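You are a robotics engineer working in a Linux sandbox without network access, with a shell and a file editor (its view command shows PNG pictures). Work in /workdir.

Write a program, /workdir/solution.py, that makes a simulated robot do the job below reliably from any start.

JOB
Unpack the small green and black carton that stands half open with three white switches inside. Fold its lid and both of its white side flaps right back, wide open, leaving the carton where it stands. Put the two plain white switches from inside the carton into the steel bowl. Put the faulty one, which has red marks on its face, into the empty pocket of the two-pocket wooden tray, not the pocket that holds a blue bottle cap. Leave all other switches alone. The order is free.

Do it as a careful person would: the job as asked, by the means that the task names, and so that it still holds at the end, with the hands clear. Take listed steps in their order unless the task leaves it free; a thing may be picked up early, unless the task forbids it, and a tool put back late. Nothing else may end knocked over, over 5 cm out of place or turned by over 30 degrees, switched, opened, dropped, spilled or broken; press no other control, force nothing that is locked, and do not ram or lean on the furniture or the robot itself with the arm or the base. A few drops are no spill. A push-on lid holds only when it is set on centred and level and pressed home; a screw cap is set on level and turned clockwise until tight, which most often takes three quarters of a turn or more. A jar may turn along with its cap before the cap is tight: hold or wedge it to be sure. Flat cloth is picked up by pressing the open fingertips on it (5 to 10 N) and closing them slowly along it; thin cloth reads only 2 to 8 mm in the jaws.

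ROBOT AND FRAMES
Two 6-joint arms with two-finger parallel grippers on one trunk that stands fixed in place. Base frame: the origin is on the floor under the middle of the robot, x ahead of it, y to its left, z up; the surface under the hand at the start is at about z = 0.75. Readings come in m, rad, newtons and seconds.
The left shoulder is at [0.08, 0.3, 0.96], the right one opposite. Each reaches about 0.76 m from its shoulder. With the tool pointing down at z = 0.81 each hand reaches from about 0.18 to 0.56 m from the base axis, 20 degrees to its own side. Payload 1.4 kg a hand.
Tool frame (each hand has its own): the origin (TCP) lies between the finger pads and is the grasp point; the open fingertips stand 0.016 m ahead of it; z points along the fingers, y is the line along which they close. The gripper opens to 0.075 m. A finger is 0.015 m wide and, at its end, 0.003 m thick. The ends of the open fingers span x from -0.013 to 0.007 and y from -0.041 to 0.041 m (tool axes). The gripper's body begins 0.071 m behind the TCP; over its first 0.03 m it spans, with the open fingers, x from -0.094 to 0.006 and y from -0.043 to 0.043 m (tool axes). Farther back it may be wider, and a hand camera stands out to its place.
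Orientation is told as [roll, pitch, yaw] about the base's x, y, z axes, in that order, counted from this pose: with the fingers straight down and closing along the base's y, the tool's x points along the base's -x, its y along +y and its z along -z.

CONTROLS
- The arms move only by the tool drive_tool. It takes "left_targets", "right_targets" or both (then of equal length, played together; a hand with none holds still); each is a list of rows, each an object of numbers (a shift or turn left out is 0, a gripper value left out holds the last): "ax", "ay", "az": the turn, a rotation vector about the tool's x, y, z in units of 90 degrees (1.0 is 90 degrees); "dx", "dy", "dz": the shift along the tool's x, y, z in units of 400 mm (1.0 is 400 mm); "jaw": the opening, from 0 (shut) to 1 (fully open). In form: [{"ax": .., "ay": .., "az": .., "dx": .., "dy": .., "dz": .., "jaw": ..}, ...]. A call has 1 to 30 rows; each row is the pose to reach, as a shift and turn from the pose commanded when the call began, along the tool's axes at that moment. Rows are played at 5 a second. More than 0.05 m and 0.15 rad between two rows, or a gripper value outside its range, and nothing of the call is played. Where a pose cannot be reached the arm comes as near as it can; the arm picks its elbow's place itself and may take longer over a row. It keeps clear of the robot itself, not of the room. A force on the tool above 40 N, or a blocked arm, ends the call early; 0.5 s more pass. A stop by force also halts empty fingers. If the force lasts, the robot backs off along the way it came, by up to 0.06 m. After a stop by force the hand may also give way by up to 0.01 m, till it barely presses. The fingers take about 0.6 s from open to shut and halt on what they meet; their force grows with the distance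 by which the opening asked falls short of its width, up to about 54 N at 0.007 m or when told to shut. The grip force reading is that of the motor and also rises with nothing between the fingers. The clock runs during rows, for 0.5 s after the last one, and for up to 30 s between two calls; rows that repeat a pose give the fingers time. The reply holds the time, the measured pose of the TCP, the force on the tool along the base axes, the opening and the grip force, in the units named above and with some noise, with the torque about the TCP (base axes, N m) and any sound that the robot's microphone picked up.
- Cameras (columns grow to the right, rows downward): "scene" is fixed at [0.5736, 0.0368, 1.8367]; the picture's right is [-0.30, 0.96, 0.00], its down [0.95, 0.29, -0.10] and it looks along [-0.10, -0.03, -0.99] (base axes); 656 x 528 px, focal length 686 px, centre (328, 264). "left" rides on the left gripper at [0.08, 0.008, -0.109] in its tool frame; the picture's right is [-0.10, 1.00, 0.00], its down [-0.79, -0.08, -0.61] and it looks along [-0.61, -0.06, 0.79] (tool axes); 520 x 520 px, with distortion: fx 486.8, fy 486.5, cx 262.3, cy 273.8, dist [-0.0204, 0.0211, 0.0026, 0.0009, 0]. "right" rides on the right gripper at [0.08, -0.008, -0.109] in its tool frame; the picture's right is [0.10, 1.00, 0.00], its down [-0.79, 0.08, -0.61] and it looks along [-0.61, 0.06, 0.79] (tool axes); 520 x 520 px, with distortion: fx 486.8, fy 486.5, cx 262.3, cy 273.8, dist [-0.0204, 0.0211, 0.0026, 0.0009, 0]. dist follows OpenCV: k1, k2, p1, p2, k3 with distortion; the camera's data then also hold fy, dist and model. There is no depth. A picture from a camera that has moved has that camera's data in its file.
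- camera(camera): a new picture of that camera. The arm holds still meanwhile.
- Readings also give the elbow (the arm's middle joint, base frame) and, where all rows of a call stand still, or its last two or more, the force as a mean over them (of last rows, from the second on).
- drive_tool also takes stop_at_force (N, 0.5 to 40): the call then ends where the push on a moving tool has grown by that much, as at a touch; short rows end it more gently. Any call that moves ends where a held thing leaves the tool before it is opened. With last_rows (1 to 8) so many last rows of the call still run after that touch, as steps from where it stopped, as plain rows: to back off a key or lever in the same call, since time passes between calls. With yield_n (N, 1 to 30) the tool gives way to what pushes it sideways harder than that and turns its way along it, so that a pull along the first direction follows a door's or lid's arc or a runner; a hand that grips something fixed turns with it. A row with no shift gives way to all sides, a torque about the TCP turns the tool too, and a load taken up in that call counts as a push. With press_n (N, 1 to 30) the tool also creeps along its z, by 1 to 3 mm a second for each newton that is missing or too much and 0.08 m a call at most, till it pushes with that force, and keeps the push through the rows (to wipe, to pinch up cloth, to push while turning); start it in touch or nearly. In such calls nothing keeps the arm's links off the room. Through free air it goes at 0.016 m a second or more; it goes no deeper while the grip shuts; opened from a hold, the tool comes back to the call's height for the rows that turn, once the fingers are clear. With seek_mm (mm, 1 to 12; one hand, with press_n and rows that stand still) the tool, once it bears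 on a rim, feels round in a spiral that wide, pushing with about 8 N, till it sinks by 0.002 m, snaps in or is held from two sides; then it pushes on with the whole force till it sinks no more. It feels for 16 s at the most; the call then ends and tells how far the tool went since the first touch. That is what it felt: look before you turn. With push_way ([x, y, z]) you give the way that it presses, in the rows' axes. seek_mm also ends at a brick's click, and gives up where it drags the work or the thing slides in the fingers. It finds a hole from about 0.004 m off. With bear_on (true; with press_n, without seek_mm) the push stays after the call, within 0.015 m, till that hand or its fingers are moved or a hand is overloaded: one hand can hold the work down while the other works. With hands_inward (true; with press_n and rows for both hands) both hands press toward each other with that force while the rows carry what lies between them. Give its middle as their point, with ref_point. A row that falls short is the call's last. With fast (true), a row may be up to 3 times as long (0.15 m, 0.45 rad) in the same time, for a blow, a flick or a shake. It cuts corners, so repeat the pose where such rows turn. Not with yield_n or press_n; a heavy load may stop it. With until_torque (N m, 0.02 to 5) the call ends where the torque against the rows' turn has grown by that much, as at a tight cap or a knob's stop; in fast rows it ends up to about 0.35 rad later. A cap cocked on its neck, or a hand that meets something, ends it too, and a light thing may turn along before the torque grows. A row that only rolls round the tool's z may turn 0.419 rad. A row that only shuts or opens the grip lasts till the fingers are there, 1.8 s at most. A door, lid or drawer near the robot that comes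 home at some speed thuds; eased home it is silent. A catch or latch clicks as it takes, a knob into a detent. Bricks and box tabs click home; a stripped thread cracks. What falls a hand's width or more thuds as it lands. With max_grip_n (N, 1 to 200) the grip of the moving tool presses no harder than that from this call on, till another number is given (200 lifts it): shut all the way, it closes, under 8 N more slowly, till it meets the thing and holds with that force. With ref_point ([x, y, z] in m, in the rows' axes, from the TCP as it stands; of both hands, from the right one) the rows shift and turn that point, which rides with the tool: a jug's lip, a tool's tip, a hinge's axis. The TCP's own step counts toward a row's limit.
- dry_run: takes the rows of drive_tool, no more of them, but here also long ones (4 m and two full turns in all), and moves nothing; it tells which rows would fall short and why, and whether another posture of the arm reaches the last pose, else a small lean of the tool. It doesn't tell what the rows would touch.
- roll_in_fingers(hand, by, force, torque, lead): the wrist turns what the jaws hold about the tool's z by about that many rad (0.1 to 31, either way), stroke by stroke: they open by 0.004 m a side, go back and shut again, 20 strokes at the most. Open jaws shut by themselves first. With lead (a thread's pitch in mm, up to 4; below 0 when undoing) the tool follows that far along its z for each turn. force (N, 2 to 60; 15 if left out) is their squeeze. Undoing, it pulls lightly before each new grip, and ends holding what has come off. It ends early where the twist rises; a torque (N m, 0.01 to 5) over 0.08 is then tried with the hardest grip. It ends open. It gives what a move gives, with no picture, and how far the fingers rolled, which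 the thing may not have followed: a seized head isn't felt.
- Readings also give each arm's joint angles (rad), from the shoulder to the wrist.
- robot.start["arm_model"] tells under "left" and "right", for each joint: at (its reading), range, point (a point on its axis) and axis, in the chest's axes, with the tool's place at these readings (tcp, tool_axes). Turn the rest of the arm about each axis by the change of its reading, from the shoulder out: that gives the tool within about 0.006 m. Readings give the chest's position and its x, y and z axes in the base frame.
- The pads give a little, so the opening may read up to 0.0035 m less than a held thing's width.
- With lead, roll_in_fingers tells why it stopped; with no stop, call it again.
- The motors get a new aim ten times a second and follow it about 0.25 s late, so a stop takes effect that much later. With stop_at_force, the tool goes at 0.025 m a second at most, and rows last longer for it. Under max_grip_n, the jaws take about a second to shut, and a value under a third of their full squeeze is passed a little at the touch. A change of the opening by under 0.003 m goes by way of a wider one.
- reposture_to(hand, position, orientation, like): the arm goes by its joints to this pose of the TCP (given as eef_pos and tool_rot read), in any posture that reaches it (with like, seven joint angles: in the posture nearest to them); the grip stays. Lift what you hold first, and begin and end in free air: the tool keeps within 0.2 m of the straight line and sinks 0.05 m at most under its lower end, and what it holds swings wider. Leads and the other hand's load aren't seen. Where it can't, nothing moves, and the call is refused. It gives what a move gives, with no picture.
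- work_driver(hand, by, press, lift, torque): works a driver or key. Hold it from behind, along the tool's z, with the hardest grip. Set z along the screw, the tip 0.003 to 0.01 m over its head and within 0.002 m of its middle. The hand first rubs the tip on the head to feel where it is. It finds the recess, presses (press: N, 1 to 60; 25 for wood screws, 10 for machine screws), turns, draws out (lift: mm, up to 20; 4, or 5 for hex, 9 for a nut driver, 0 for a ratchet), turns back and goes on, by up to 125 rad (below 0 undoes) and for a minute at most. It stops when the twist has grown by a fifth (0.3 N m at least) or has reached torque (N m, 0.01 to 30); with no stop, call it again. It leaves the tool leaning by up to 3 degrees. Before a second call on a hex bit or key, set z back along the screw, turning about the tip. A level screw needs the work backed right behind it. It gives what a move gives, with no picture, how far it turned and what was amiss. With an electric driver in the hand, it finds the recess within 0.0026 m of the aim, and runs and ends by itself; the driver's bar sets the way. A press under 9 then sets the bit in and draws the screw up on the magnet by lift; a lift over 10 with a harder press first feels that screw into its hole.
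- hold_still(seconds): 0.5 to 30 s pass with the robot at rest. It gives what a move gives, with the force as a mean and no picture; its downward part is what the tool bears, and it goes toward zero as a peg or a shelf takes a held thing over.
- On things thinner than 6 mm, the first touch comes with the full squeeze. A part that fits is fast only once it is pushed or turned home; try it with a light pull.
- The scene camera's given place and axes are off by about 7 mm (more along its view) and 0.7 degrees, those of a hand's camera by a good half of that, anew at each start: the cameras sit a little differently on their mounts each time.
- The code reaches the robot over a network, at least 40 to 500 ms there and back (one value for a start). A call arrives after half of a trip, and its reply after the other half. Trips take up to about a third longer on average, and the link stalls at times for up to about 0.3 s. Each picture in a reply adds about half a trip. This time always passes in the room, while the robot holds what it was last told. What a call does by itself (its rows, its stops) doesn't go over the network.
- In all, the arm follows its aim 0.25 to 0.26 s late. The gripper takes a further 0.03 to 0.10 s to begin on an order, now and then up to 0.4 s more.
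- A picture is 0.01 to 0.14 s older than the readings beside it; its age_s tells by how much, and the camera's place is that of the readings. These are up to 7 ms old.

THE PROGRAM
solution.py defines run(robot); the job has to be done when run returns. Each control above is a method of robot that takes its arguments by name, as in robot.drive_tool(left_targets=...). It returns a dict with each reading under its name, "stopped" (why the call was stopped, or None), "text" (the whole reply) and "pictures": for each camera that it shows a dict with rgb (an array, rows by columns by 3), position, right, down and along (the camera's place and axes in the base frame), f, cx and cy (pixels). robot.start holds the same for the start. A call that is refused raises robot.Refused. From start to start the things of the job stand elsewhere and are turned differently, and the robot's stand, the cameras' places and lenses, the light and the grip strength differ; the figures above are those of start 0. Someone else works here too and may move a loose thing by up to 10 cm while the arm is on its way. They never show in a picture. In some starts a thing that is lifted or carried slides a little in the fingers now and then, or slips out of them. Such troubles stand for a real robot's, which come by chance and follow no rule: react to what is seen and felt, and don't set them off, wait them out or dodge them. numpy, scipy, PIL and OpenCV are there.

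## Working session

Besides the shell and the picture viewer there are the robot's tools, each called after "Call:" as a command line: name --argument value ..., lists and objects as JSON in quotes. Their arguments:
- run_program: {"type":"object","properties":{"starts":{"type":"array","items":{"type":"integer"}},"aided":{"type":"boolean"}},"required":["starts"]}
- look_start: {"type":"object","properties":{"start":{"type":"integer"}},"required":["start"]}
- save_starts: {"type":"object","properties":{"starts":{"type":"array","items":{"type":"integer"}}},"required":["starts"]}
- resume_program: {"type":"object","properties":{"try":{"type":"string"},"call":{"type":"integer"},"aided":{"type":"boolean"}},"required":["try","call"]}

Start 0 reads:
t: 0.0
left_eef_pos: [0.3964, 0.2987, 0.8846]
left_tool_rot: [0.0, 0.003, -0.009]
left_contact_force: [-0.3, -0.3, -0.3]
left_ft_torque: [-0.03, 0.01, 0.0]
left_grip_width: 0.0751
left_grasp_force: 0.0
left_joint angles: [0.005, 0.468, 0.0, 1.628, 1.049, 1.571, -0.005]
left_elbow: [0.1992, 0.3009, 1.1956]
right_eef_pos: [0.3976, -0.3035, 0.8843]
right_tool_rot: [-0.005, -0.002, -0.002]
right_contact_force: [-0.3, -0.2, -0.3]
right_ft_torque: [0.01, -0.02, 0.0]
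right_grip_width: 0.0751
right_grasp_force: 0.0
right_joint angles: [-0.007, 0.468, 0.0, 1.628, 1.044, 1.576, -0.005]
right_elbow: [0.1992, -0.2995, 1.1933]
chest position: [-0.0001, 0.0, 0.96]
chest axes: [[1.0, 0.0, 0.0], [0.0, 1.0, 0.0], [0.0, 0.0, 1.0]]
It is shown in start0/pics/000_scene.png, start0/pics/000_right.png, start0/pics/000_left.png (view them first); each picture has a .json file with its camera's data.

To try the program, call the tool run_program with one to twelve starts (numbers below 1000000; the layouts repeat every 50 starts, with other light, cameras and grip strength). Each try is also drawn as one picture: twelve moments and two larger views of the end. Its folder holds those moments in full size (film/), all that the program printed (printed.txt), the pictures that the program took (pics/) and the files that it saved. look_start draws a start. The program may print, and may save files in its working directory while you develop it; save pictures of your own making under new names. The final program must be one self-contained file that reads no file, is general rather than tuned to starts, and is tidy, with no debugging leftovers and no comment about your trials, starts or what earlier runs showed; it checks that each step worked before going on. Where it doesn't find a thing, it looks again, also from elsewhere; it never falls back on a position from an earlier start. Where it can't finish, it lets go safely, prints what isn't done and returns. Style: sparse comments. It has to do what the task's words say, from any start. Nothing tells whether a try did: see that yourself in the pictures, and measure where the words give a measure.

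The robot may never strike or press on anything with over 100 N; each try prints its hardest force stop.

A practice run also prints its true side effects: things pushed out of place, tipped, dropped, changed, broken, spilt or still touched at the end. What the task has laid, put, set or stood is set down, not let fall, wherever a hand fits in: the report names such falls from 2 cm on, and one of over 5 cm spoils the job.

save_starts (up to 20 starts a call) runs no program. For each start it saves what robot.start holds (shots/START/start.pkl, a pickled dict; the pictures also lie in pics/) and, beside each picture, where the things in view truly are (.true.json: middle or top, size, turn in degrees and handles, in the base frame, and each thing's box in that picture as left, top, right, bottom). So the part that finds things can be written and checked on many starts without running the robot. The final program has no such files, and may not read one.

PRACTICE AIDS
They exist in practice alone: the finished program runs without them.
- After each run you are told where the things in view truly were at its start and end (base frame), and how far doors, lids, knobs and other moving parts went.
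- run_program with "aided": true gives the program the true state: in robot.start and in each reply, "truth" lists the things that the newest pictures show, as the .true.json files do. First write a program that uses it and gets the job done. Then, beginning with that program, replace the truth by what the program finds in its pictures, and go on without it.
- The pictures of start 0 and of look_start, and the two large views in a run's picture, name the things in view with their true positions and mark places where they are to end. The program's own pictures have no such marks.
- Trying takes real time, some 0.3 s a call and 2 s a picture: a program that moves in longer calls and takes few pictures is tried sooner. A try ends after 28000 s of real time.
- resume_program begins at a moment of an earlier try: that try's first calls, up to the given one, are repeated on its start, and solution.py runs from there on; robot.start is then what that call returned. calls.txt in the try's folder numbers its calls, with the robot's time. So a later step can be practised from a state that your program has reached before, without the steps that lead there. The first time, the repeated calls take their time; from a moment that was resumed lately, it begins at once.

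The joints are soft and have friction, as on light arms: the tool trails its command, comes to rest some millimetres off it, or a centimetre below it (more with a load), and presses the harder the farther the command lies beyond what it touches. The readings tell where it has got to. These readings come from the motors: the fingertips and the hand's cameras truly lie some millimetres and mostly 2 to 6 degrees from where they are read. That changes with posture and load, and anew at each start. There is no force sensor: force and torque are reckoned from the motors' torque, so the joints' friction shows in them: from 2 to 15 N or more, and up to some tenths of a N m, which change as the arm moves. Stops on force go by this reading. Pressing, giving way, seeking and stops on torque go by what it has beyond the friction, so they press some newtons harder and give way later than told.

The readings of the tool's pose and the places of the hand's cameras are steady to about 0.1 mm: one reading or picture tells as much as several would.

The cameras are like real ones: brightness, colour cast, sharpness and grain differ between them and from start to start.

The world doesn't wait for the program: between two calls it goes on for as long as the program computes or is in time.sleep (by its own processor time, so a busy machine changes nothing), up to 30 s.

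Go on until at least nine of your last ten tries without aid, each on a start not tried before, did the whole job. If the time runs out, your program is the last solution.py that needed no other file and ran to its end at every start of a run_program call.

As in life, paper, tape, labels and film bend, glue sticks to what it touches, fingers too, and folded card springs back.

```bash
cd /workdir; ls -laR . | head -50; cat start0/pics/*.json; nproc; free -g; python3 -V; pip list 2>/dev/null
```

```text
.:
total 16
drwxr-xr-x  4 agent agent 4096 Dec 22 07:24 .
drwxr-xr-x 22 root  root  4096 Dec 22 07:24 ..
drwxr-xr-x  2 agent agent 4096 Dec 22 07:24 pics
drwxr-xr-x  3 agent agent 4096 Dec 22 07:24 start0

./pics:
total 8
drwxr-xr-x 2 agent agent 4096 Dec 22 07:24 .
drwxr-xr-x 4 agent agent 4096 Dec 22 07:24 ..

./start0:
total 12
drwxr-xr-x 3 agent agent 4096 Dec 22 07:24 .
drwxr-xr-x 4 agent agent 4096 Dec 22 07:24 ..
drwxr-xr-x 2 agent agent 4096 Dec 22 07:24 pics

./start0/pics:
total 1088
drwxr-xr-x 2 agent agent   4096 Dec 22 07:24 .
drwxr-xr-x 3 agent agent   4096 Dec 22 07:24 ..
-rw-r--r-- 1 agent agent    275 Jan  1  1970 000_left.json
-rw-r--r-- 1 agent agent 301677 Jan  1  1970 000_left.png
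-rw-r--r-- 1 agent agent    277 Jan  1  1970 000_right.json
-rw-r--r-- 1 agent agent 299767 Jan  1  1970 000_right.png
-rw-r--r-- 1 agent agent    193 Jan  1  1970 000_scene.json
-rw-r--r-- 1 agent agent 486044 Jan  1  1970 000_scene.png
{"position": [0.3164, 0.3071, 0.9931], "right": [0.1073, 0.9942, -0.0013], "down": [0.7885, -0.0843, 0.6093], "along": [0.6056, -0.0664, -0.793], "f": 486.8, "cx": 262.3, "cy": 273.8, "fy": 486.5, "dist": [-0.0204, 0.0211, 0.0026, 0.0009, 0], "model": "radial", "age_s": 0.1}{"position": [0.3167, -0.3111, 0.9934], "right": [-0.0954, 0.9954, -0.0062], "down": [0.7862, 0.0792, 0.613], "along": [0.6107, 0.0536, -0.7901], "f": 486.8, "cx": 262.3, "cy": 273.8, "fy": 486.5, "dist": [-0.0204, 0.0211, 0.0026, 0.0009, 0], "model": "radial", "age_s": 0.086}{"position": [0.5736, 0.0368, 1.8367], "right": [-0.2956, 0.9553, 0.0], "down": [0.95, 0.294, -0.105], "along": [-0.1003, -0.031, -0.9945], "f": 686.4, "cx": 328.0, "cy": 264.0, "age_s": 0.069}2
               total        used        free      shared  buff/cache   available
Mem:               3           0           3           0           0           3
Swap:              0           0           0
Python 3.13.15
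```

View /workdir/start0/pics/000_scene.png

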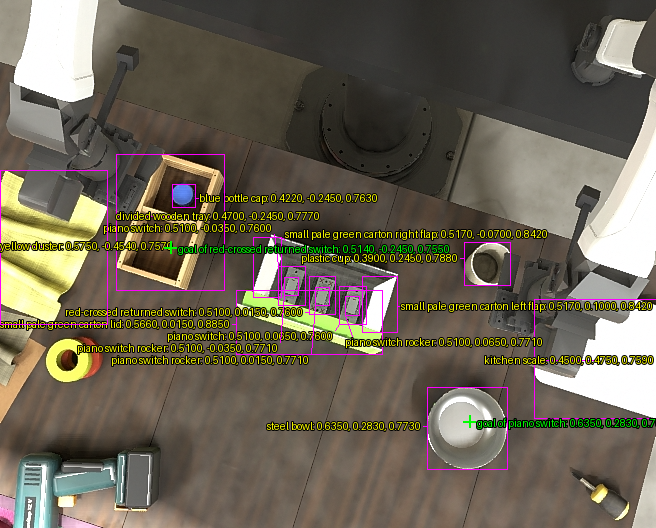

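View /workdir/start0/pics/000_right.png

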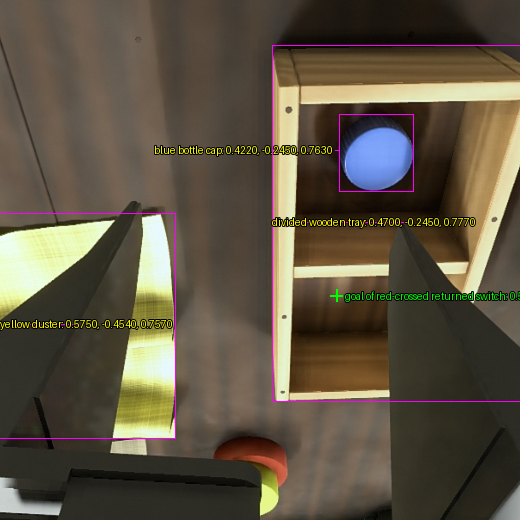

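View /workdir/start0/pics/000_left.png

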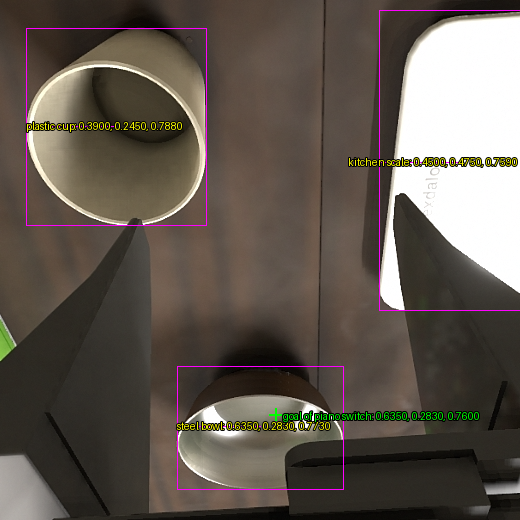

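Call:
save_starts --starts '[0,1,2,3,4,5,6,7,8,9,10,11,12,13,14,15,16,17,18,19]'

```text
shots/0: start.pkl, pics/000_scene.true.json, pics/000_right.true.json, pics/000_left.true.json
shots/1: start.pkl, pics/000_scene.true.json, pics/000_right.true.json, pics/000_left.true.json
shots/2: start.pkl, pics/000_scene.true.json, pics/000_right.true.json, pics/000_left.true.json
shots/3: start.pkl, pics/000_scene.true.json, pics/000_right.true.json, pics/000_left.true.json
shots/4: start.pkl, pics/000_scene.true.json, pics/000_right.true.json, pics/000_left.true.json
shots/5: start.pkl, pics/000_scene.true.json, pics/000_right.true.json, pics/000_left.true.json
shots/6: start.pkl, pics/000_scene.true.json, pics/000_right.true.json, pics/000_left.true.json
shots/7: start.pkl, pics/000_scene.true.json, pics/000_right.true.json, pics/000_left.true.json
shots/8: start.pkl, pics/000_scene.true.json, pics/000_right.true.json, pics/000_left.true.json
shots/9: start.pkl, pics/000_scene.true.json, pics/000_right.true.json, pics/000_left.true.json
shots/10: start.pkl, pics/000_scene.true.json, pics/000_right.true.json, pics/000_left.true.json
shots/11: start.pkl, pics/000_scene.true.json, pics/000_right.true.json, pics/000_left.true.json
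shots/12: start.pkl, pics/000_scene.true.json, pics/000_right.true.json, pics/000_left.true.json
shots/13: start.pkl, pics/000_scene.true.json, pics/000_right.true.json, pics/000_left.true.json
shots/14: start.pkl, pics/000_scene.true.json, pics/000_right.true.json, pics/000_left.true.json
shots/15: start.pkl, pics/000_scene.true.json, pics/000_right.true.json, pics/000_left.true.json
shots/16: start.pkl, pics/000_scene.true.json, pics/000_right.true.json, pics/000_left.true.json
shots/17: start.pkl, pics/000_scene.true.json, pics/000_right.true.json, pics/000_left.true.json
shots/18: start.pkl, pics/000_scene.true.json, pics/000_right.true.json, pics/000_left.true.json
shots/19: start.pkl, pics/000_scene.true.json, pics/000_right.true.json, pics/000_left.true.json
```

Call:
look_start --start 1

```text
t: 0.0
left_eef_pos: [0.3995, 0.3023, 0.8854]
left_tool_rot: [0.003, -0.011, 0.0]
left_contact_force: [-0.1, 0.4, -0.1]
left_ft_torque: [0.02, 0.0, -0.02]
left_grip_width: 0.0752
left_grasp_force: 0.0
left_joint angles: [-0.005, 0.466, 0.0, 1.625, 1.04, 1.574, -0.003]
left_elbow: [0.2018, 0.2997, 1.1982]
right_eef_pos: [0.3968, -0.3026, 0.8845]
right_tool_rot: [-0.005, -0.002, 0.0]
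right_contact_force: [0.1, 0.1, 0.5]
right_ft_torque: [-0.01, -0.01, -0.02]
right_grip_width: 0.0747
right_grasp_force: 0.0
right_joint angles: [-0.005, 0.466, 0.0, 1.63, 1.044, 1.576, -0.003]
right_elbow: [0.1982, -0.3015, 1.1923]
chest position: [-0.0001, 0.0001, 0.9601]
chest axes: [[1.0, 0.0, 0.0], [0.0, 1.0, 0.0], [0.0, 0.0, 1.0]]
pictures: runs/002_start1/pics/000_scene.png, runs/002_start1/pics/000_right.png, runs/002_start1/pics/000_left.png
```

Call:
save_starts --starts '[20,21,22,23,24,25,26,27,28,29,30,31,32,33,34,35,36,37,38,39]'

```text
shots/20: start.pkl, pics/000_scene.true.json, pics/000_right.true.json, pics/000_left.true.json
shots/21: start.pkl, pics/000_scene.true.json, pics/000_right.true.json, pics/000_left.true.json
shots/22: start.pkl, pics/000_scene.true.json, pics/000_right.true.json, pics/000_left.true.json
shots/23: start.pkl, pics/000_scene.true.json, pics/000_right.true.json, pics/000_left.true.json
shots/24: start.pkl, pics/000_scene.true.json, pics/000_right.true.json, pics/000_left.true.json
shots/25: start.pkl, pics/000_scene.true.json, pics/000_right.true.json, pics/000_left.true.json
shots/26: start.pkl, pics/000_scene.true.json, pics/000_right.true.json, pics/000_left.true.json
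shots/27: start.pkl, pics/000_scene.true.json, pics/000_right.true.json, pics/000_left.true.json
shots/28: start.pkl, pics/000_scene.true.json, pics/000_right.true.json, pics/000_left.true.json
shots/29: start.pkl, pics/000_scene.true.json, pics/000_right.true.json, pics/000_left.true.json
shots/30: start.pkl, pics/000_scene.true.json, pics/000_right.true.json, pics/000_left.true.json
shots/31: start.pkl, pics/000_scene.true.json, pics/000_right.true.json, pics/000_left.true.json
shots/32: start.pkl, pics/000_scene.true.json, pics/000_right.true.json, pics/000_left.true.json
shots/33: start.pkl, pics/000_scene.true.json, pics/000_right.true.json, pics/000_left.true.json
shots/34: start.pkl, pics/000_scene.true.json, pics/000_right.true.json, pics/000_left.true.json
shots/35: start.pkl, pics/000_scene.true.json, pics/000_right.true.json, pics/000_left.true.json
shots/36: start.pkl, pics/000_scene.true.json, pics/000_right.true.json, pics/000_left.true.json
shots/37: start.pkl, pics/000_scene.true.json, pics/000_right.true.json, pics/000_left.true.json
shots/38: start.pkl, pics/000_scene.true.json, pics/000_right.true.json, pics/000_left.true.json
shots/39: start.pkl, pics/000_scene.true.json, pics/000_right.true.json, pics/000_left.true.json
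```

Call:
save_starts --starts '[40,41,42,43,44,45,46,47,48,49]'

```text
shots/40: start.pkl, pics/000_scene.true.json, pics/000_right.true.json, pics/000_left.true.json
shots/41: start.pkl, pics/000_scene.true.json, pics/000_right.true.json, pics/000_left.true.json
shots/42: start.pkl, pics/000_scene.true.json, pics/000_right.true.json, pics/000_left.true.json
shots/43: start.pkl, pics/000_scene.true.json, pics/000_right.true.json, pics/000_left.true.json
shots/44: start.pkl, pics/000_scene.true.json, pics/000_right.true.json, pics/000_left.true.json
shots/45: start.pkl, pics/000_scene.true.json, pics/000_right.true.json, pics/000_left.true.json
shots/46: start.pkl, pics/000_scene.true.json, pics/000_right.true.json, pics/000_left.true.json
shots/47: start.pkl, pics/000_scene.true.json, pics/000_right.true.json, pics/000_left.true.json
shots/48: start.pkl, pics/000_scene.true.json, pics/000_right.true.json, pics/000_left.true.json
shots/49: start.pkl, pics/000_scene.true.json, pics/000_right.true.json, pics/000_left.true.json
```

```bash
cd /workdir; mkdir -p dev view; cat > dev/summ.py <<'E'
import json,glob
for s in range(40):
    T=json.load(open(f'shots/{s}/pics/000_scene.true.json'))['things']
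    print('---',s)
    for t in T:
        n=t['name']
        if 'rocker' in n: continue
        if 'pivot' in t: print('  ',n[-12:],t['pivot'],t['axis'],t['now'],t['shut_open'],t['handles'])
        elif any(k in n for k in ['switch','bowl','tray','cap']): print('  ',n,t.get('centre',t.get('top')),t.get('size'),t.get('yaw'))
        else: print('      other',n,t.get('centre'),t.get('size'))
E
python3 dev/summ.py | head -170
```

```text
--- 0
   n carton lid [0.572, 0.015, 0.816] [0.0, 1.0, 0.0] 86.1 [0.0, 170.0] [[0.564, 0.015, 0.941]]
   on left flap [0.51, 0.114, 0.813] [-1.0, 0.0, 0.0] 64.9 [0.0, 175.0] [[0.522, 0.085, 0.876]]
   n right flap [0.51, -0.084, 0.813] [1.0, 0.0, 0.0] 64.9 [0.0, 175.0] [[0.522, -0.055, 0.876]]
   red-crossed returned switch [0.51, 0.015, 0.76] [0.058, 0.027, 0.017] 180.0
   divided wooden tray near part [0.514, -0.245, 0.755] [0.083, 0.083] -180.0
   piano switch [0.51, 0.065, 0.76] [0.058, 0.027, 0.017] 180.0
   steel bowl [0.635, 0.283, 0.773] [0.12, 0.117, 0.046] 0.0
   piano switch [0.51, -0.035, 0.76] [0.058, 0.027, 0.017] 180.0
      other plastic cup [0.39, 0.245, 0.788] [0.064, 0.062, 0.075]
   blue bottle cap [0.422, -0.245, 0.763] [0.035, 0.034, 0.016] -180.0
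   divided wooden tray [0.47, -0.245, 0.777] [0.19, 0.103, 0.055] -180.0
      other kitchen scale [0.45, 0.475, 0.759] [0.17, 0.22, 0.018]
      other yellow duster [0.575, -0.454, 0.757] None
--- 1
   n carton lid [0.593, -0.07, 0.816] [0.0, 1.0, 0.0] 86.1 [0.0, 170.0] [[0.585, -0.07, 0.941]]
   on left flap [0.531, 0.029, 0.813] [-1.0, 0.0, 0.0] 64.9 [0.0, 175.0] [[0.543, 0.0, 0.876]]
   n right flap [0.531, -0.169, 0.813] [1.0, 0.0, 0.0] 64.9 [0.0, 175.0] [[0.543, -0.14, 0.876]]
   red-crossed returned switch [0.531, -0.07, 0.76] [0.058, 0.027, 0.017] 180.0
   divided wooden tray near part [0.535, -0.33, 0.755] [0.083, 0.083] -180.0
   piano switch [0.531, -0.02, 0.76] [0.058, 0.027, 0.017] 180.0
   steel bowl [0.653, 0.239, 0.773] [0.12, 0.117, 0.046] -112.0
   piano switch [0.531, -0.12, 0.76] [0.058, 0.027, 0.017] 180.0
   blue bottle cap [0.443, -0.33, 0.763] [0.035, 0.034, 0.016] -180.0
   divided wooden tray [0.491, -0.33, 0.777] [0.19, 0.103, 0.055] -180.0
      other kitchen scale [0.471, 0.39, 0.759] [0.17, 0.22, 0.018]
      other plastic cup [0.411, 0.16, 0.788] [0.064, 0.062, 0.075]
      other kitchen scale tare button [0.416, 0.476, 0.769] None
      other small pale green carton [0.531, -0.07, 0.782] [0.2, 0.125, 0.065]
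--- 2
   n carton lid [0.613, -0.02, 0.816] [0.0, 1.0, 0.0] 86.1 [0.0, 170.0] [[0.605, -0.02, 0.941]]
   on left flap [0.551, 0.079, 0.813] [-1.0, 0.0, 0.0] 64.9 [0.0, 175.0] [[0.563, 0.05, 0.876]]
   n right flap [0.551, -0.119, 0.813] [1.0, 0.0, 0.0] 64.9 [0.0, 175.0] [[0.563, -0.09, 0.876]]
   red-crossed returned switch [0.551, -0.02, 0.76] [0.058, 0.027, 0.017] 180.0
   divided wooden tray near part [0.555, -0.28, 0.755] [0.083, 0.083] -180.0
   piano switch [0.551, 0.03, 0.76] [0.058, 0.027, 0.017] 180.0
   steel bowl [0.585, 0.181, 0.773] [0.12, 0.117, 0.046] -23.0
   piano switch [0.551, -0.07, 0.76] [0.058, 0.027, 0.017] 180.0
   blue bottle cap [0.463, -0.28, 0.763] [0.035, 0.034, 0.016] -180.0
      other plastic cup [0.431, 0.21, 0.788] [0.064, 0.062, 0.075]
   divided wooden tray [0.511, -0.28, 0.777] [0.19, 0.103, 0.055] -180.0
      other kitchen scale [0.491, 0.44, 0.759] [0.17, 0.22, 0.018]
      other small pale green carton [0.551, -0.02, 0.782] [0.2, 0.125, 0.065]
--- 3
   n carton lid [0.689, -0.07, 0.816] [0.0, 1.0, 0.0] 86.1 [0.0, 170.0] [[0.681, -0.07, 0.941]]
   on left flap [0.627, 0.029, 0.813] [-1.0, 0.0, 0.0] 64.9 [0.0, 175.0] [[0.639, 0.0, 0.876]]
   n right flap [0.627, -0.169, 0.813] [1.0, 0.0, 0.0] 64.9 [0.0, 175.0] [[0.639, -0.14, 0.876]]
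   red-crossed returned switch [0.627, -0.07, 0.76] [0.058, 0.027, 0.017] 180.0
   divided wooden tray near part [0.631, -0.33, 0.755] [0.083, 0.083] -180.0
   piano switch [0.627, -0.02, 0.76] [0.058, 0.027, 0.017] 180.0
   steel bowl [0.66, 0.174, 0.773] [0.12, 0.117, 0.046] 94.0
   piano switch [0.627, -0.12, 0.76] [0.058, 0.027, 0.017] 180.0
   blue bottle cap [0.539, -0.33, 0.763] [0.035, 0.034, 0.016] -180.0
      other plastic cup [0.507, 0.16, 0.788] [0.064, 0.062, 0.075]
   divided wooden tray [0.587, -0.33, 0.777] [0.19, 0.103, 0.055] -180.0
      other kitchen scale [0.567, 0.39, 0.759] [0.17, 0.22, 0.018]
      other kitchen scale tare button [0.512, 0.476, 0.769] None
      other yellow duster [0.625, -0.504, 0.757] None
      other small pale green carton [0.627, -0.07, 0.782] [0.2, 0.125, 0.065]
--- 4
   n carton lid [0.604, -0.02, 0.816] [0.0, 1.0, 0.0] 86.1 [0.0, 170.0] [[0.596, -0.02, 0.941]]
   on left flap [0.542, 0.079, 0.813] [-1.0, 0.0, 0.0] 64.9 [0.0, 175.0] [[0.554, 0.05, 0.876]]
   n right flap [0.542, -0.119, 0.813] [1.0, 0.0, 0.0] 64.9 [0.0, 175.0] [[0.554, -0.09, 0.876]]
   red-crossed returned switch [0.542, -0.02, 0.76] [0.058, 0.027, 0.017] 180.0
   divided wooden tray near part [0.546, -0.28, 0.755] [0.083, 0.083] -180.0
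   piano switch [0.542, 0.03, 0.76] [0.058, 0.027, 0.017] 180.0
   steel bowl [0.656, 0.276, 0.773] [0.12, 0.117, 0.046] -14.0
   piano switch [0.542, -0.07, 0.76] [0.058, 0.027, 0.017] 180.0
   blue bottle cap [0.454, -0.28, 0.763] [0.035, 0.034, 0.016] -180.0
      other plastic cup [0.422, 0.21, 0.788] [0.064, 0.062, 0.075]
   divided wooden tray [0.502, -0.28, 0.777] [0.19, 0.103, 0.055] -180.0
      other kitchen scale [0.482, 0.44, 0.759] [0.17, 0.22, 0.018]
      other yellow duster [0.575, -0.454, 0.757] None
--- 5
   n carton lid [0.618, -0.02, 0.816] [0.0, 1.0, 0.0] 86.1 [0.0, 170.0] [[0.61, -0.02, 0.941]]
   on left flap [0.556, 0.079, 0.813] [-1.0, 0.0, 0.0] 64.9 [0.0, 175.0] [[0.568, 0.05, 0.876]]
   n right flap [0.556, -0.119, 0.813] [1.0, 0.0, 0.0] 64.9 [0.0, 175.0] [[0.568, -0.09, 0.876]]
   red-crossed returned switch [0.556, -0.02, 0.76] [0.058, 0.027, 0.017] 180.0
   divided wooden tray near part [0.56, -0.28, 0.755] [0.083, 0.083] -180.0
   piano switch [0.556, 0.03, 0.76] [0.058, 0.027, 0.017] 180.0
   steel bowl [0.623, 0.178, 0.773] [0.12, 0.117, 0.046] -116.0
   piano switch [0.556, -0.07, 0.76] [0.058, 0.027, 0.017] 180.0
   blue bottle cap [0.468, -0.28, 0.763] [0.035, 0.034, 0.016] -180.0
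      other plastic cup [0.436, 0.21, 0.788] [0.064, 0.062, 0.075]
   divided wooden tray [0.516, -0.28, 0.777] [0.19, 0.103, 0.055] -180.0
      other kitchen scale [0.496, 0.44, 0.759] [0.17, 0.22, 0.018]
      other kitchen scale tare button [0.441, 0.526, 0.769] None
--- 6
   n carton lid [0.673, 0.03, 0.816] [0.0, 1.0, 0.0] 86.1 [0.0, 170.0] [[0.665, 0.03, 0.941]]
   on left flap [0.611, 0.129, 0.813] [-1.0, 0.0, 0.0] 64.9 [0.0, 175.0] [[0.623, 0.1, 0.876]]
   n right flap [0.611, -0.069, 0.813] [1.0, 0.0, 0.0] 64.9 [0.0, 175.0] [[0.623, -0.04, 0.876]]
   red-crossed returned switch [0.611, 0.03, 0.76] [0.058, 0.027, 0.017] 180.0
   divided wooden tray near part [0.615, -0.23, 0.755] [0.083, 0.083] -180.0
   piano switch [0.611, 0.08, 0.76] [0.058, 0.027, 0.017] 180.0
   steel bowl [0.753, 0.241, 0.773] [0.12, 0.117, 0.046] -166.0
   piano switch [0.611, -0.02, 0.76] [0.058, 0.027, 0.017] 180.0
      other plastic cup [0.491, 0.26, 0.788] [0.064, 0.062, 0.075]
   blue bottle cap [0.523, -0.23, 0.763] [0.035, 0.034, 0.016] -180.0
   divided wooden tray [0.571, -0.23, 0.777] [0.19, 0.103, 0.055] -180.0
      other kitchen scale [0.551, 0.49, 0.759] [0.17, 0.22, 0.018]
      other yellow duster [0.625, -0.404, 0.757] None
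      other kitchen scale tare button [0.496, 0.576, 0.769] None
--- 7
   n carton lid [0.619, -0.02, 0.816] [0.0, 1.0, 0.0] 86.1 [0.0, 170.0] [[0.611, -0.02, 0.941]]
   on left flap [0.557, 0.079, 0.813] [-1.0, 0.0, 0.0] 64.9 [0.0, 175.0] [[0.569, 0.05, 0.876]]
   n right flap [0.557, -0.119, 0.813] [1.0, 0.0, 0.0] 64.9 [0.0, 175.0] [[0.569, -0.09, 0.876]]
   red-crossed returned switch [0.557, -0.02, 0.76] [0.058, 0.027, 0.017] 180.0
   divided wooden tray near part [0.561, -0.28, 0.755] [0.083, 0.083] -180.0
   piano switch [0.557, 0.03, 0.76] [0.058, 0.027, 0.017] 180.0
   steel bowl [0.636, 0.215, 0.773] [0.12, 0.117, 0.046] -61.0
   piano switch [0.557, -0.07, 0.76] [0.058, 0.027, 0.017] 180.0
   blue bottle cap [0.469, -0.28, 0.763] [0.035, 0.034, 0.016] -180.0
      other plastic cup [0.437, 0.21, 0.788] [0.064, 0.062, 0.075]
   divided wooden tray [0.517, -0.28, 0.777] [0.19, 0.103, 0.055] -180.0
      other kitchen scale [0.497, 0.44, 0.759] [0.17, 0.22, 0.018]
      other kitchen scale tare button [0.442, 0.526, 0.769] None
      other yellow duster [0.575, -0.454, 0.757] None
--- 8
   n carton lid [0.689, -0.02, 0.816] [0.0, 1.0, 0.0] 86.1 [0.0, 170.0] [[0.681, -0.02, 0.941]]
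   on left flap [0.627, 0.079, 0.813] [-1.0, 0.0, 0.0] 64.9 [0.0, 175.0] [[0.639, 0.05, 0.876]]
   n right flap [0.627, -0.119, 0.813] [1.0, 0.0, 0.0] 64.9 [0.0, 175.0] [[0.639, -0.09, 0.876]]
   red-crossed returned switch [0.627, -0.02, 0.76] [0.058, 0.027, 0.017] 180.0
   divided wooden tray near part [0.631, -0.28, 0.755] [0.083, 0.083] -180.0
   piano switch [0.627, 0.03, 0.76] [0.058, 0.027, 0.017] 180.0
   steel bowl [0.779, 0.209, 0.773] [0.12, 0.117, 0.046] 59.0
   piano switch [0.627, -0.07, 0.76] [0.058, 0.027, 0.017] 180.0
      other plastic cup [0.507, 0.21, 0.788] [0.064, 0.062, 0.075]
   blue bottle cap [0.539, -0.28, 0.763] [0.035, 0.034, 0.016] -180.0
   divided wooden tray [0.587, -0.28, 0.777] [0.19, 0.103, 0.055] -180.0
      other kitchen scale [0.567, 0.44, 0.759] [0.17, 0.22, 0.018]
      other kitchen scale tare button [0.512, 0.526, 0.769] None
      other yellow duster [0.625, -0.454, 0.757] None
--- 9
   n carton lid [0.627, -0.02, 0.816] [0.0, 1.0, 0.0] 86.1 [0.0, 170.0] [[0.619, -0.02, 0.941]]
   on left flap [0.565, 0.079, 0.813] [-1.0, 0.0, 0.0] 64.9 [0.0, 175.0] [[0.577, 0.05, 0.876]]
   n right flap [0.565, -0.119, 0.813] [1.0, 0.0, 0.0] 64.9 [0.0, 175.0] [[0.577, -0.09, 0.876]]
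   red-crossed returned switch [0.565, -0.02, 0.76] [0.058, 0.027, 0.017] 180.0
   divided wooden tray near part [0.569, -0.28, 0.755] [0.083, 0.083] -180.0
   piano switch [0.565, 0.03, 0.76] [0.058, 0.027, 0.017] 180.0
   steel bowl [0.66, 0.163, 0.773] [0.12, 0.117, 0.046] -88.0
   piano switch [0.565, -0.07, 0.76] [0.058, 0.027, 0.017] 180.0
   blue bottle cap [0.477, -0.28, 0.763] [0.035, 0.034, 0.016] -180.0
      other plastic cup [0.445, 0.21, 0.788] [0.064, 0.062, 0.075]
   divided wooden tray [0.525, -0.28, 0.777] [0.19, 0.103, 0.055] -180.0
      other kitchen scale [0.505, 0.44, 0.759] [0.17, 0.22, 0.018]
      other yellow duster [0.575, -0.454, 0.757] None
      other red insulating tape [0.715, -0.316, 0.759] [0.065, 0.062, 0.018]
--- 10
   n carton lid [0.606, -0.07, 0.816] [0.0, 1.0, 0.0] 86.1 [0.0, 170.0] [[0.598, -0.07, 0.941]]
   on left flap [0.544, 0.029, 0.813] [-1.0, 0.0, 0.0] 64.9 [0.0, 175.0] [[0.556, 0.0, 0.876]]
   n right flap [0.544, -0.169, 0.813] [1.0, 0.0, 0.0] 64.9 [0.0, 175.0] [[0.556, -0.14, 0.876]]
   red-crossed returned switch [0.544, -0.07, 0.76] [0.058, 0.027, 0.017] 180.0
   divided wooden tray near part [0.548, -0.33, 0.755] [0.083, 0.083] -180.0
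   piano switch [0.544, -0.02, 0.76] [0.058, 0.027, 0.017] 180.0
   steel bowl [0.666, 0.164, 0.773] [0.12, 0.117, 0.046] -47.0
   piano switch [0.544, -0.12, 0.76] [0.058, 0.027, 0.017] 180.0
   blue bottle cap [0.456, -0.33, 0.763] [0.035, 0.034, 0.016] -180.0
   divided wooden tray [0.504, -0.33, 0.777] [0.19, 0.103, 0.055] -180.0
      other plastic cup [0.424, 0.16, 0.788] [0.064, 0.062, 0.075]
      other kitchen scale [0.484, 0.39, 0.759] [0.17, 0.22, 0.018]
      other kitchen scale tare button [0.429, 0.476, 0.769] None
      other yellow duster [0.575, -0.504, 0.757] None
--- 11
   n carton lid [0.57, 0.03, 0.816] [0.0, 1.0, 0.0] 86.1 [0.0, 170.0] [[0.562, 0.03, 0.941]]
   on left flap [0.508, 0.129, 0.813] [-1.0, 0.0, 0.0] 64.9 [0.0, 175.0] [[0.52, 0.1, 0.876]]
   n right flap [0.508, -0.069, 0.813] [1.0, 0.0, 0.0] 64.9 [0.0, 175.0] [[0.52, -0.04, 0.876]]
   red-crossed returned switch [0.508, 0.03, 0.76] [0.058, 0.027, 0.017] 180.0
   divided wooden tray near part [0.512, -0.23, 0.755] [0.083, 0.083] -180.0
   piano switch [0.508, 0.08, 0.76] [0.058, 0.027, 0.017] 180.0
   steel bowl [0.539, 0.248, 0.773] [0.12, 0.117, 0.046] 78.0Traceback (most recent call last):
  File "/workdir/dev/summ.py", line 10, in <module>
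    else: print('      other',n,t.get('centre'),t.get('size'))
          ~~~~~^^^^^^^^^^^^^^^^^^^^^^^^^^^^^^^^^^^^^^^^^^^^^^^
BrokenPipeError: [Errno 32] Broken pipe
```

```bash
cd /workdir; cat > dev/summ.py <<'E'
import json,glob,pickle
import numpy as np
for s in range(50):
    T=json.load(open(f'shots/{s}/pics/000_scene.true.json'))['things']
    g=lambda n:[t for t in T if t['name']==n]
    lid=g('small pale green carton lid')[0]
    c=np.array(lid['pivot'])-[0.062,0,0]
    r=lambda t:np.round(np.array(t.get('centre',t.get('top')))[:2]-c[:2],3).tolist()
    d=pickle.load(open(f'shots/{s}/start.pkl','rb'))
    sc=d['pictures']['scene']
    print(s,np.round(c[:2],3),lid['axis'][0],lid['now'],'red',[r(t) for t in g('red-crossed returned switch')],'bowl',[r(t) for t in g('steel bowl')],'tray',[(r(t),t['yaw']) for t in g('divided wooden tray')],'cap',[r(t) for t in g('blue bottle cap')],'cup',[r(t) for t in g('plastic cup')],np.round(sc['position'],2),sc['f'],d['chest position'][2])
E
python3 dev/summ.py; python3 - <<'E'
import json,collections
c=collections.Counter()
for s in range(50):
  for cam in ['scene','left','right']:
    for t in json.load(open(f'/workdir/shots/{s}/pics/000_{cam}.true.json'))['things']: c[t['name']]+=1
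print(c)
E
python3 - <<'E'
from PIL import Image
for k in range(2):
    W=Image.new('RGB',(656*3,528*2))
    for i in range(6):
        W.paste(Image.open(f'/workdir/shots/{k*6+i}/pics/000_scene.png'),((i%3)*656,(i//3)*528))
    W.save(f'/workdir/view/m{k}.png')
E
```

```text
0 [0.51  0.015] 0.0 86.1 red [[0.0, 0.0]] bowl [[0.125, 0.268]] tray [([-0.04, -0.26], -180.0)] cap [[-0.088, -0.26]] cup [[-0.12, 0.23]] [0.57 0.04 1.84] 686.4 0.96
1 [ 0.531 -0.07 ] 0.0 86.1 red [[0.0, 0.0]] bowl [[0.122, 0.309]] tray [([-0.04, -0.26], -180.0)] cap [[-0.088, -0.26]] cup [[-0.12, 0.23]] [0.23 0.18 1.78] 725.3 0.9601
2 [ 0.551 -0.02 ] 0.0 86.1 red [[0.0, 0.0]] bowl [[0.034, 0.201]] tray [([-0.04, -0.26], -180.0)] cap [[-0.088, -0.26]] cup [[-0.12, 0.23]] [ 0.64 -0.14  1.77] 720.0 0.9601
3 [ 0.627 -0.07 ] 0.0 86.1 red [[0.0, 0.0]] bowl [[0.033, 0.244]] tray [([-0.04, -0.26], -180.0)] cap [[-0.088, -0.26]] cup [[-0.12, 0.23]] [0.8  0.13 1.77] 652.8 0.96
4 [ 0.542 -0.02 ] 0.0 86.1 red [[0.0, 0.0]] bowl [[0.114, 0.296]] tray [([-0.04, -0.26], -180.0)] cap [[-0.088, -0.26]] cup [[-0.12, 0.23]] [ 0.61 -0.05  1.84] 725.3 0.9601
5 [ 0.556 -0.02 ] 0.0 86.1 red [[0.0, 0.0]] bowl [[0.067, 0.198]] tray [([-0.04, -0.26], -180.0)] cap [[-0.088, -0.26]] cup [[-0.12, 0.23]] [0.63 0.04 2.14] 725.3 0.96
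6 [0.611 0.03 ] 0.0 86.1 red [[0.0, 0.0]] bowl [[0.142, 0.211]] tray [([-0.04, -0.26], -180.0)] cap [[-0.088, -0.26]] cup [[-0.12, 0.23]] [0.81 0.22 1.78] 574.5 0.9599
7 [ 0.557 -0.02 ] 0.0 86.1 red [[0.0, 0.0]] bowl [[0.079, 0.235]] tray [([-0.04, -0.26], -180.0)] cap [[-0.088, -0.26]] cup [[-0.12, 0.23]] [0.25 0.15 1.77] 725.3 0.96
8 [ 0.627 -0.02 ] 0.0 86.1 red [[0.0, 0.0]] bowl [[0.152, 0.229]] tray [([-0.04, -0.26], -180.0)] cap [[-0.088, -0.26]] cup [[-0.12, 0.23]] [0.74 0.1  1.82] 580.7 0.9599
9 [ 0.565 -0.02 ] 0.0 86.1 red [[0.0, 0.0]] bowl [[0.095, 0.183]] tray [([-0.04, -0.26], -180.0)] cap [[-0.088, -0.26]] cup [[-0.12, 0.23]] [ 0.63 -0.01  1.79] 682.6 0.96
10 [ 0.544 -0.07 ] 0.0 86.1 red [[0.0, 0.0]] bowl [[0.122, 0.234]] tray [([-0.04, -0.26], -180.0)] cap [[-0.088, -0.26]] cup [[-0.12, 0.23]] [ 0.7  -0.07  1.8 ] 725.3 0.9601
11 [0.508 0.03 ] 0.0 86.1 red [[0.0, 0.0]] bowl [[0.031, 0.218]] tray [([-0.04, -0.26], -180.0)] cap [[-0.088, -0.26]] cup [[-0.12, 0.23]] [0.57 0.09 1.79] 617.7 0.9601
12 [0.51  0.021] 0.0 86.1 red [[0.0, 0.0]] bowl [[0.068, 0.24]] tray [([-0.04, -0.26], -180.0)] cap [[-0.088, -0.26]] cup [[-0.12, 0.23]] [0.59 0.08 1.81] 613.1 0.9599
13 [ 0.541 -0.02 ] 0.0 86.1 red [[0.0, 0.0]] bowl [[0.012, 0.205]] tray [([-0.04, -0.26], -180.0)] cap [[-0.088, -0.26]] cup [[-0.12, 0.23]] [0.74 0.04 1.75] 725.3 0.96
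14 [ 0.543 -0.07 ] 0.0 86.1 red [[0.0, 0.0]] bowl [[0.023, 0.24]] tray [([-0.04, -0.26], -180.0)] cap [[-0.088, -0.26]] cup [[-0.12, 0.23]] [ 0.72 -0.1   1.78] 725.3 0.96
15 [0.51 0.01] 0.0 86.1 red [[0.0, 0.0]] bowl [[0.129, 0.244]] tray [([-0.04, -0.26], -180.0)] cap [[-0.088, -0.26]] cup [[-0.12, 0.23]] [0.62 0.23 1.81] 560.9 0.9602
16 [0.537 0.03 ] 0.0 86.1 red [[0.0, 0.0]] bowl [[0.004, 0.228]] tray [([-0.04, -0.26], -180.0)] cap [[-0.088, -0.26]] cup [[-0.12, 0.23]] [ 0.68 -0.13  1.77] 725.3 0.9601
17 [0.51  0.027] 0.0 86.1 red [[0.0, 0.0]] bowl [[0.149, 0.256]] tray [([-0.04, -0.26], -180.0)] cap [[-0.088, -0.26]] cup [[-0.12, 0.23]] [ 0.64 -0.02  1.85] 725.3 0.9599
18 [ 0.51  -0.015] 0.0 86.1 red [[0.0, 0.0]] bowl [[0.071, 0.26]] tray [([-0.04, -0.26], -180.0)] cap [[-0.088, -0.26]] cup [[-0.12, 0.23]] [ 0.16 -0.05  1.77] 725.3 0.96
19 [0.522 0.03 ] 0.0 86.1 red [[0.0, 0.0]] bowl [[0.132, 0.208]] tray [([-0.04, -0.26], -180.0)] cap [[-0.088, -0.26]] cup [[-0.12, 0.23]] [ 0.67 -0.03  1.82] 725.3 0.96
20 [ 0.555 -0.02 ] 0.0 86.1 red [[0.0, 0.0]] bowl [[0.138, 0.336]] tray [([-0.04, -0.26], -180.0)] cap [[-0.088, -0.26]] cup [[-0.12, 0.23]] [0.67 0.05 1.87] 695.4 0.96
21 [0.51 0.03] 0.0 86.1 red [[0.0, 0.0]] bowl [[0.007, 0.199]] tray [([-0.04, -0.26], -180.0)] cap [[-0.088, -0.26]] cup [[-0.12, 0.23]] [0.14 0.04 1.73] 725.3 0.9599
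22 [ 0.556 -0.02 ] 0.0 86.1 red [[0.0, 0.0]] bowl [[0.098, 0.207]] tray [([-0.04, -0.26], -180.0)] cap [[-0.088, -0.26]] cup [[-0.12, 0.23]] [0.68 0.   1.78] 678.7 0.9599
23 [ 0.615 -0.02 ] 0.0 86.1 red [[0.0, 0.0]] bowl [[0.137, 0.198]] tray [([-0.04, -0.26], -180.0)] cap [[-0.088, -0.26]] cup [[-0.12, 0.23]] [ 0.3  -0.15  1.74] 660.5 0.9599
24 [0.535 0.03 ] 0.0 86.1 red [[0.0, 0.0]] bowl [[0.122, 0.298]] tray [([-0.04, -0.26], -180.0)] cap [[-0.088, -0.26]] cup [[-0.12, 0.23]] [ 0.65 -0.05  1.84] 725.3 0.96
25 [0.531 0.03 ] 0.0 86.1 red [[0.0, 0.0]] bowl [[0.14, 0.29]] tray [([-0.04, -0.26], -180.0)] cap [[-0.088, -0.26]] cup [[-0.12, 0.23]] [ 0.6  -0.    1.86] 725.3 0.96
26 [ 0.556 -0.02 ] 0.0 86.1 red [[0.0, 0.0]] bowl [[-0.001, 0.27]] tray [([-0.04, -0.26], -180.0)] cap [[-0.088, -0.26]] cup [[-0.12, 0.23]] [0.22 0.11 1.74] 725.3 0.9599
27 [0.546 0.03 ] 0.0 86.1 red [[0.0, 0.0]] bowl [[0.121, 0.297]] tray [([-0.04, -0.26], -180.0)] cap [[-0.088, -0.26]] cup [[-0.12, 0.23]] [0.73 0.11 1.85] 645.1 0.9599
28 [ 0.598 -0.02 ] 0.0 86.1 red [[-0.0, 0.0]] bowl [[0.074, 0.195]] tray [([-0.04, -0.26], -180.0)] cap [[-0.088, -0.26]] cup [[-0.12, 0.23]] [0.68 0.16 1.77] 613.2 0.96
29 [ 0.612 -0.07 ] 0.0 86.1 red [[-0.0, 0.0]] bowl [[0.118, 0.303]] tray [([-0.04, -0.26], -180.0)] cap [[-0.088, -0.26]] cup [[-0.12, 0.23]] [ 0.24 -0.01  1.79] 725.3 0.9602
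30 [ 0.519 -0.07 ] 0.0 86.1 red [[0.0, 0.0]] bowl [[0.12, 0.248]] tray [([-0.04, -0.26], -180.0)] cap [[-0.088, -0.26]] cup [[-0.12, 0.23]] [ 0.59 -0.03  1.81] 620.0 0.9602
31 [ 0.592 -0.02 ] 0.0 86.1 red [[-0.0, 0.0]] bowl [[0.093, 0.261]] tray [([-0.04, -0.26], -180.0)] cap [[-0.088, -0.26]] cup [[-0.12, 0.23]] [ 0.77 -0.02  1.81] 725.3 0.9599
32 [0.51  0.027] 0.0 86.1 red [[0.0, 0.0]] bowl [[0.024, 0.206]] tray [([-0.04, -0.26], -180.0)] cap [[-0.088, -0.26]] cup [[-0.12, 0.23]] [ 0.14 -0.14  1.74] 725.3 0.9601
33 [ 0.529 -0.02 ] 0.0 86.1 red [[0.0, 0.0]] bowl [[0.115, 0.238]] tray [([-0.04, -0.26], -180.0)] cap [[-0.088, -0.26]] cup [[-0.12, 0.23]] [0.66 0.24 1.78] 582.6 0.9598
34 [ 0.587 -0.02 ] 0.0 86.1 red [[0.0, 0.0]] bowl [[0.117, 0.194]] tray [([-0.04, -0.26], -180.0)] cap [[-0.088, -0.26]] cup [[-0.12, 0.23]] [ 0.68 -0.09  1.78] 725.3 0.9599
35 [ 0.546 -0.02 ] 0.0 86.1 red [[0.0, 0.0]] bowl [[0.079, 0.241]] tray [([-0.04, -0.26], -180.0)] cap [[-0.088, -0.26]] cup [[-0.12, 0.23]] [ 0.73 -0.04  1.8 ] 725.3 0.9599
36 [ 0.515 -0.07 ] 0.0 86.1 red [[0.0, 0.0]] bowl [[0.07, 0.214]] tray [([-0.04, -0.26], -180.0)] cap [[-0.088, -0.26]] cup [[-0.12, 0.23]] [ 0.68 -0.11  1.79] 725.3 0.96
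37 [ 0.569 -0.02 ] 0.0 86.1 red [[0.0, 0.0]] bowl [[0.075, 0.277]] tray [([-0.04, -0.26], -180.0)] cap [[-0.088, -0.26]] cup [[-0.12, 0.23]] [0.18 0.08 1.76] 725.3 0.96
38 [0.508 0.03 ] 0.0 86.1 red [[0.0, 0.0]] bowl [[0.094, 0.204]] tray [([-0.04, -0.26], -180.0)] cap [[-0.088, -0.26]] cup [[-0.12, 0.23]] [ 0.65 -0.07  1.81] 725.3 0.9602
39 [0.584 0.03 ] 0.0 86.1 red [[-0.0, 0.0]] bowl [[0.019, 0.195]] tray [([-0.04, -0.26], -180.0)] cap [[-0.088, -0.26]] cup [[-0.12, 0.23]] [ 0.26 -0.08  1.74] 724.4 0.96
40 [ 0.551 -0.02 ] 0.0 86.1 red [[0.0, 0.0]] bowl [[0.063, 0.196]] tray [([-0.04, -0.26], -180.0)] cap [[-0.088, -0.26]] cup [[-0.12, 0.23]] [0.13 0.23 2.06] 725.3 0.9599
41 [0.61 0.03] 0.0 86.1 red [[-0.0, 0.0]] bowl [[0.041, 0.24]] tray [([-0.04, -0.26], -180.0)] cap [[-0.088, -0.26]] cup [[-0.12, 0.23]] [ 0.27 -0.08  1.78] 725.3 0.96
42 [0.51  0.026] 0.0 86.1 red [[0.0, 0.0]] bowl [[0.065, 0.231]] tray [([-0.04, -0.26], -180.0)] cap [[-0.088, -0.26]] cup [[-0.12, 0.23]] [ 0.13 -0.04  1.76] 725.3 0.9601
43 [ 0.54 -0.02] 0.0 86.1 red [[0.0, 0.0]] bowl [[0.008, 0.22]] tray [([-0.04, -0.26], -180.0)] cap [[-0.088, -0.26]] cup [[-0.12, 0.23]] [ 0.71 -0.08  1.76] 725.3 0.96
44 [ 0.546 -0.07 ] 0.0 86.1 red [[0.0, 0.0]] bowl [[0.095, 0.192]] tray [([-0.04, -0.26], -180.0)] cap [[-0.088, -0.26]] cup [[-0.12, 0.23]] [ 0.6  -0.11  1.81] 725.3 0.96
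45 [ 0.556 -0.02 ] 0.0 86.1 red [[0.0, 0.0]] bowl [[0.093, 0.216]] tray [([-0.04, -0.26], -180.0)] cap [[-0.088, -0.26]] cup [[-0.12, 0.23]] [0.63 0.06 1.8 ] 533.8 0.96
46 [ 0.56 -0.02] 0.0 86.1 red [[0.0, 0.0]] bowl [[0.147, 0.308]] tray [([-0.04, -0.26], -180.0)] cap [[-0.088, -0.26]] cup [[-0.12, 0.23]] [0.78 0.19 1.82] 526.6 0.9599
47 [ 0.56 -0.01] 0.0 86.1 red [[0.0, 0.0]] bowl [[0.138, 0.214]] tray [([-0.04, -0.26], -180.0)] cap [[-0.088, -0.26]] cup [[-0.12, 0.23]] [ 0.75 -0.06  1.8 ] 725.3 0.9599
48 [0.548 0.03 ] 0.0 86.1 red [[0.0, 0.0]] bowl [[0.09, 0.215]] tray [([-0.04, -0.26], -180.0)] cap [[-0.088, -0.26]] cup [[-0.12, 0.23]] [0.74 0.13 1.78] 612.8 0.96
49 [ 0.513 -0.07 ] 0.0 86.1 red [[0.0, 0.0]] bowl [[0.123, 0.277]] tray [([-0.04, -0.26], -180.0)] cap [[-0.088, -0.26]] cup [[-0.12, 0.23]] [0.59 0.08 1.83] 654.7 0.9601
Counter({'piano switch rocker': 324, 'piano switch': 300, 'small pale green carton lid': 150, 'small pale green carton left flap': 150, 'small pale green carton right flap': 150, 'red-crossed returned switch': 150, 'divided wooden tray near part': 150, 'steel bowl': 150, 'plastic cup': 150, 'blue bottle cap': 150, 'divided wooden tray': 150, 'kitchen scale': 150, 'yellow duster': 126, 'kitchen scale tare button': 81, 'small pale green carton': 42, 'red insulating tape': 18, 'yellow insulating tape': 9})
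```

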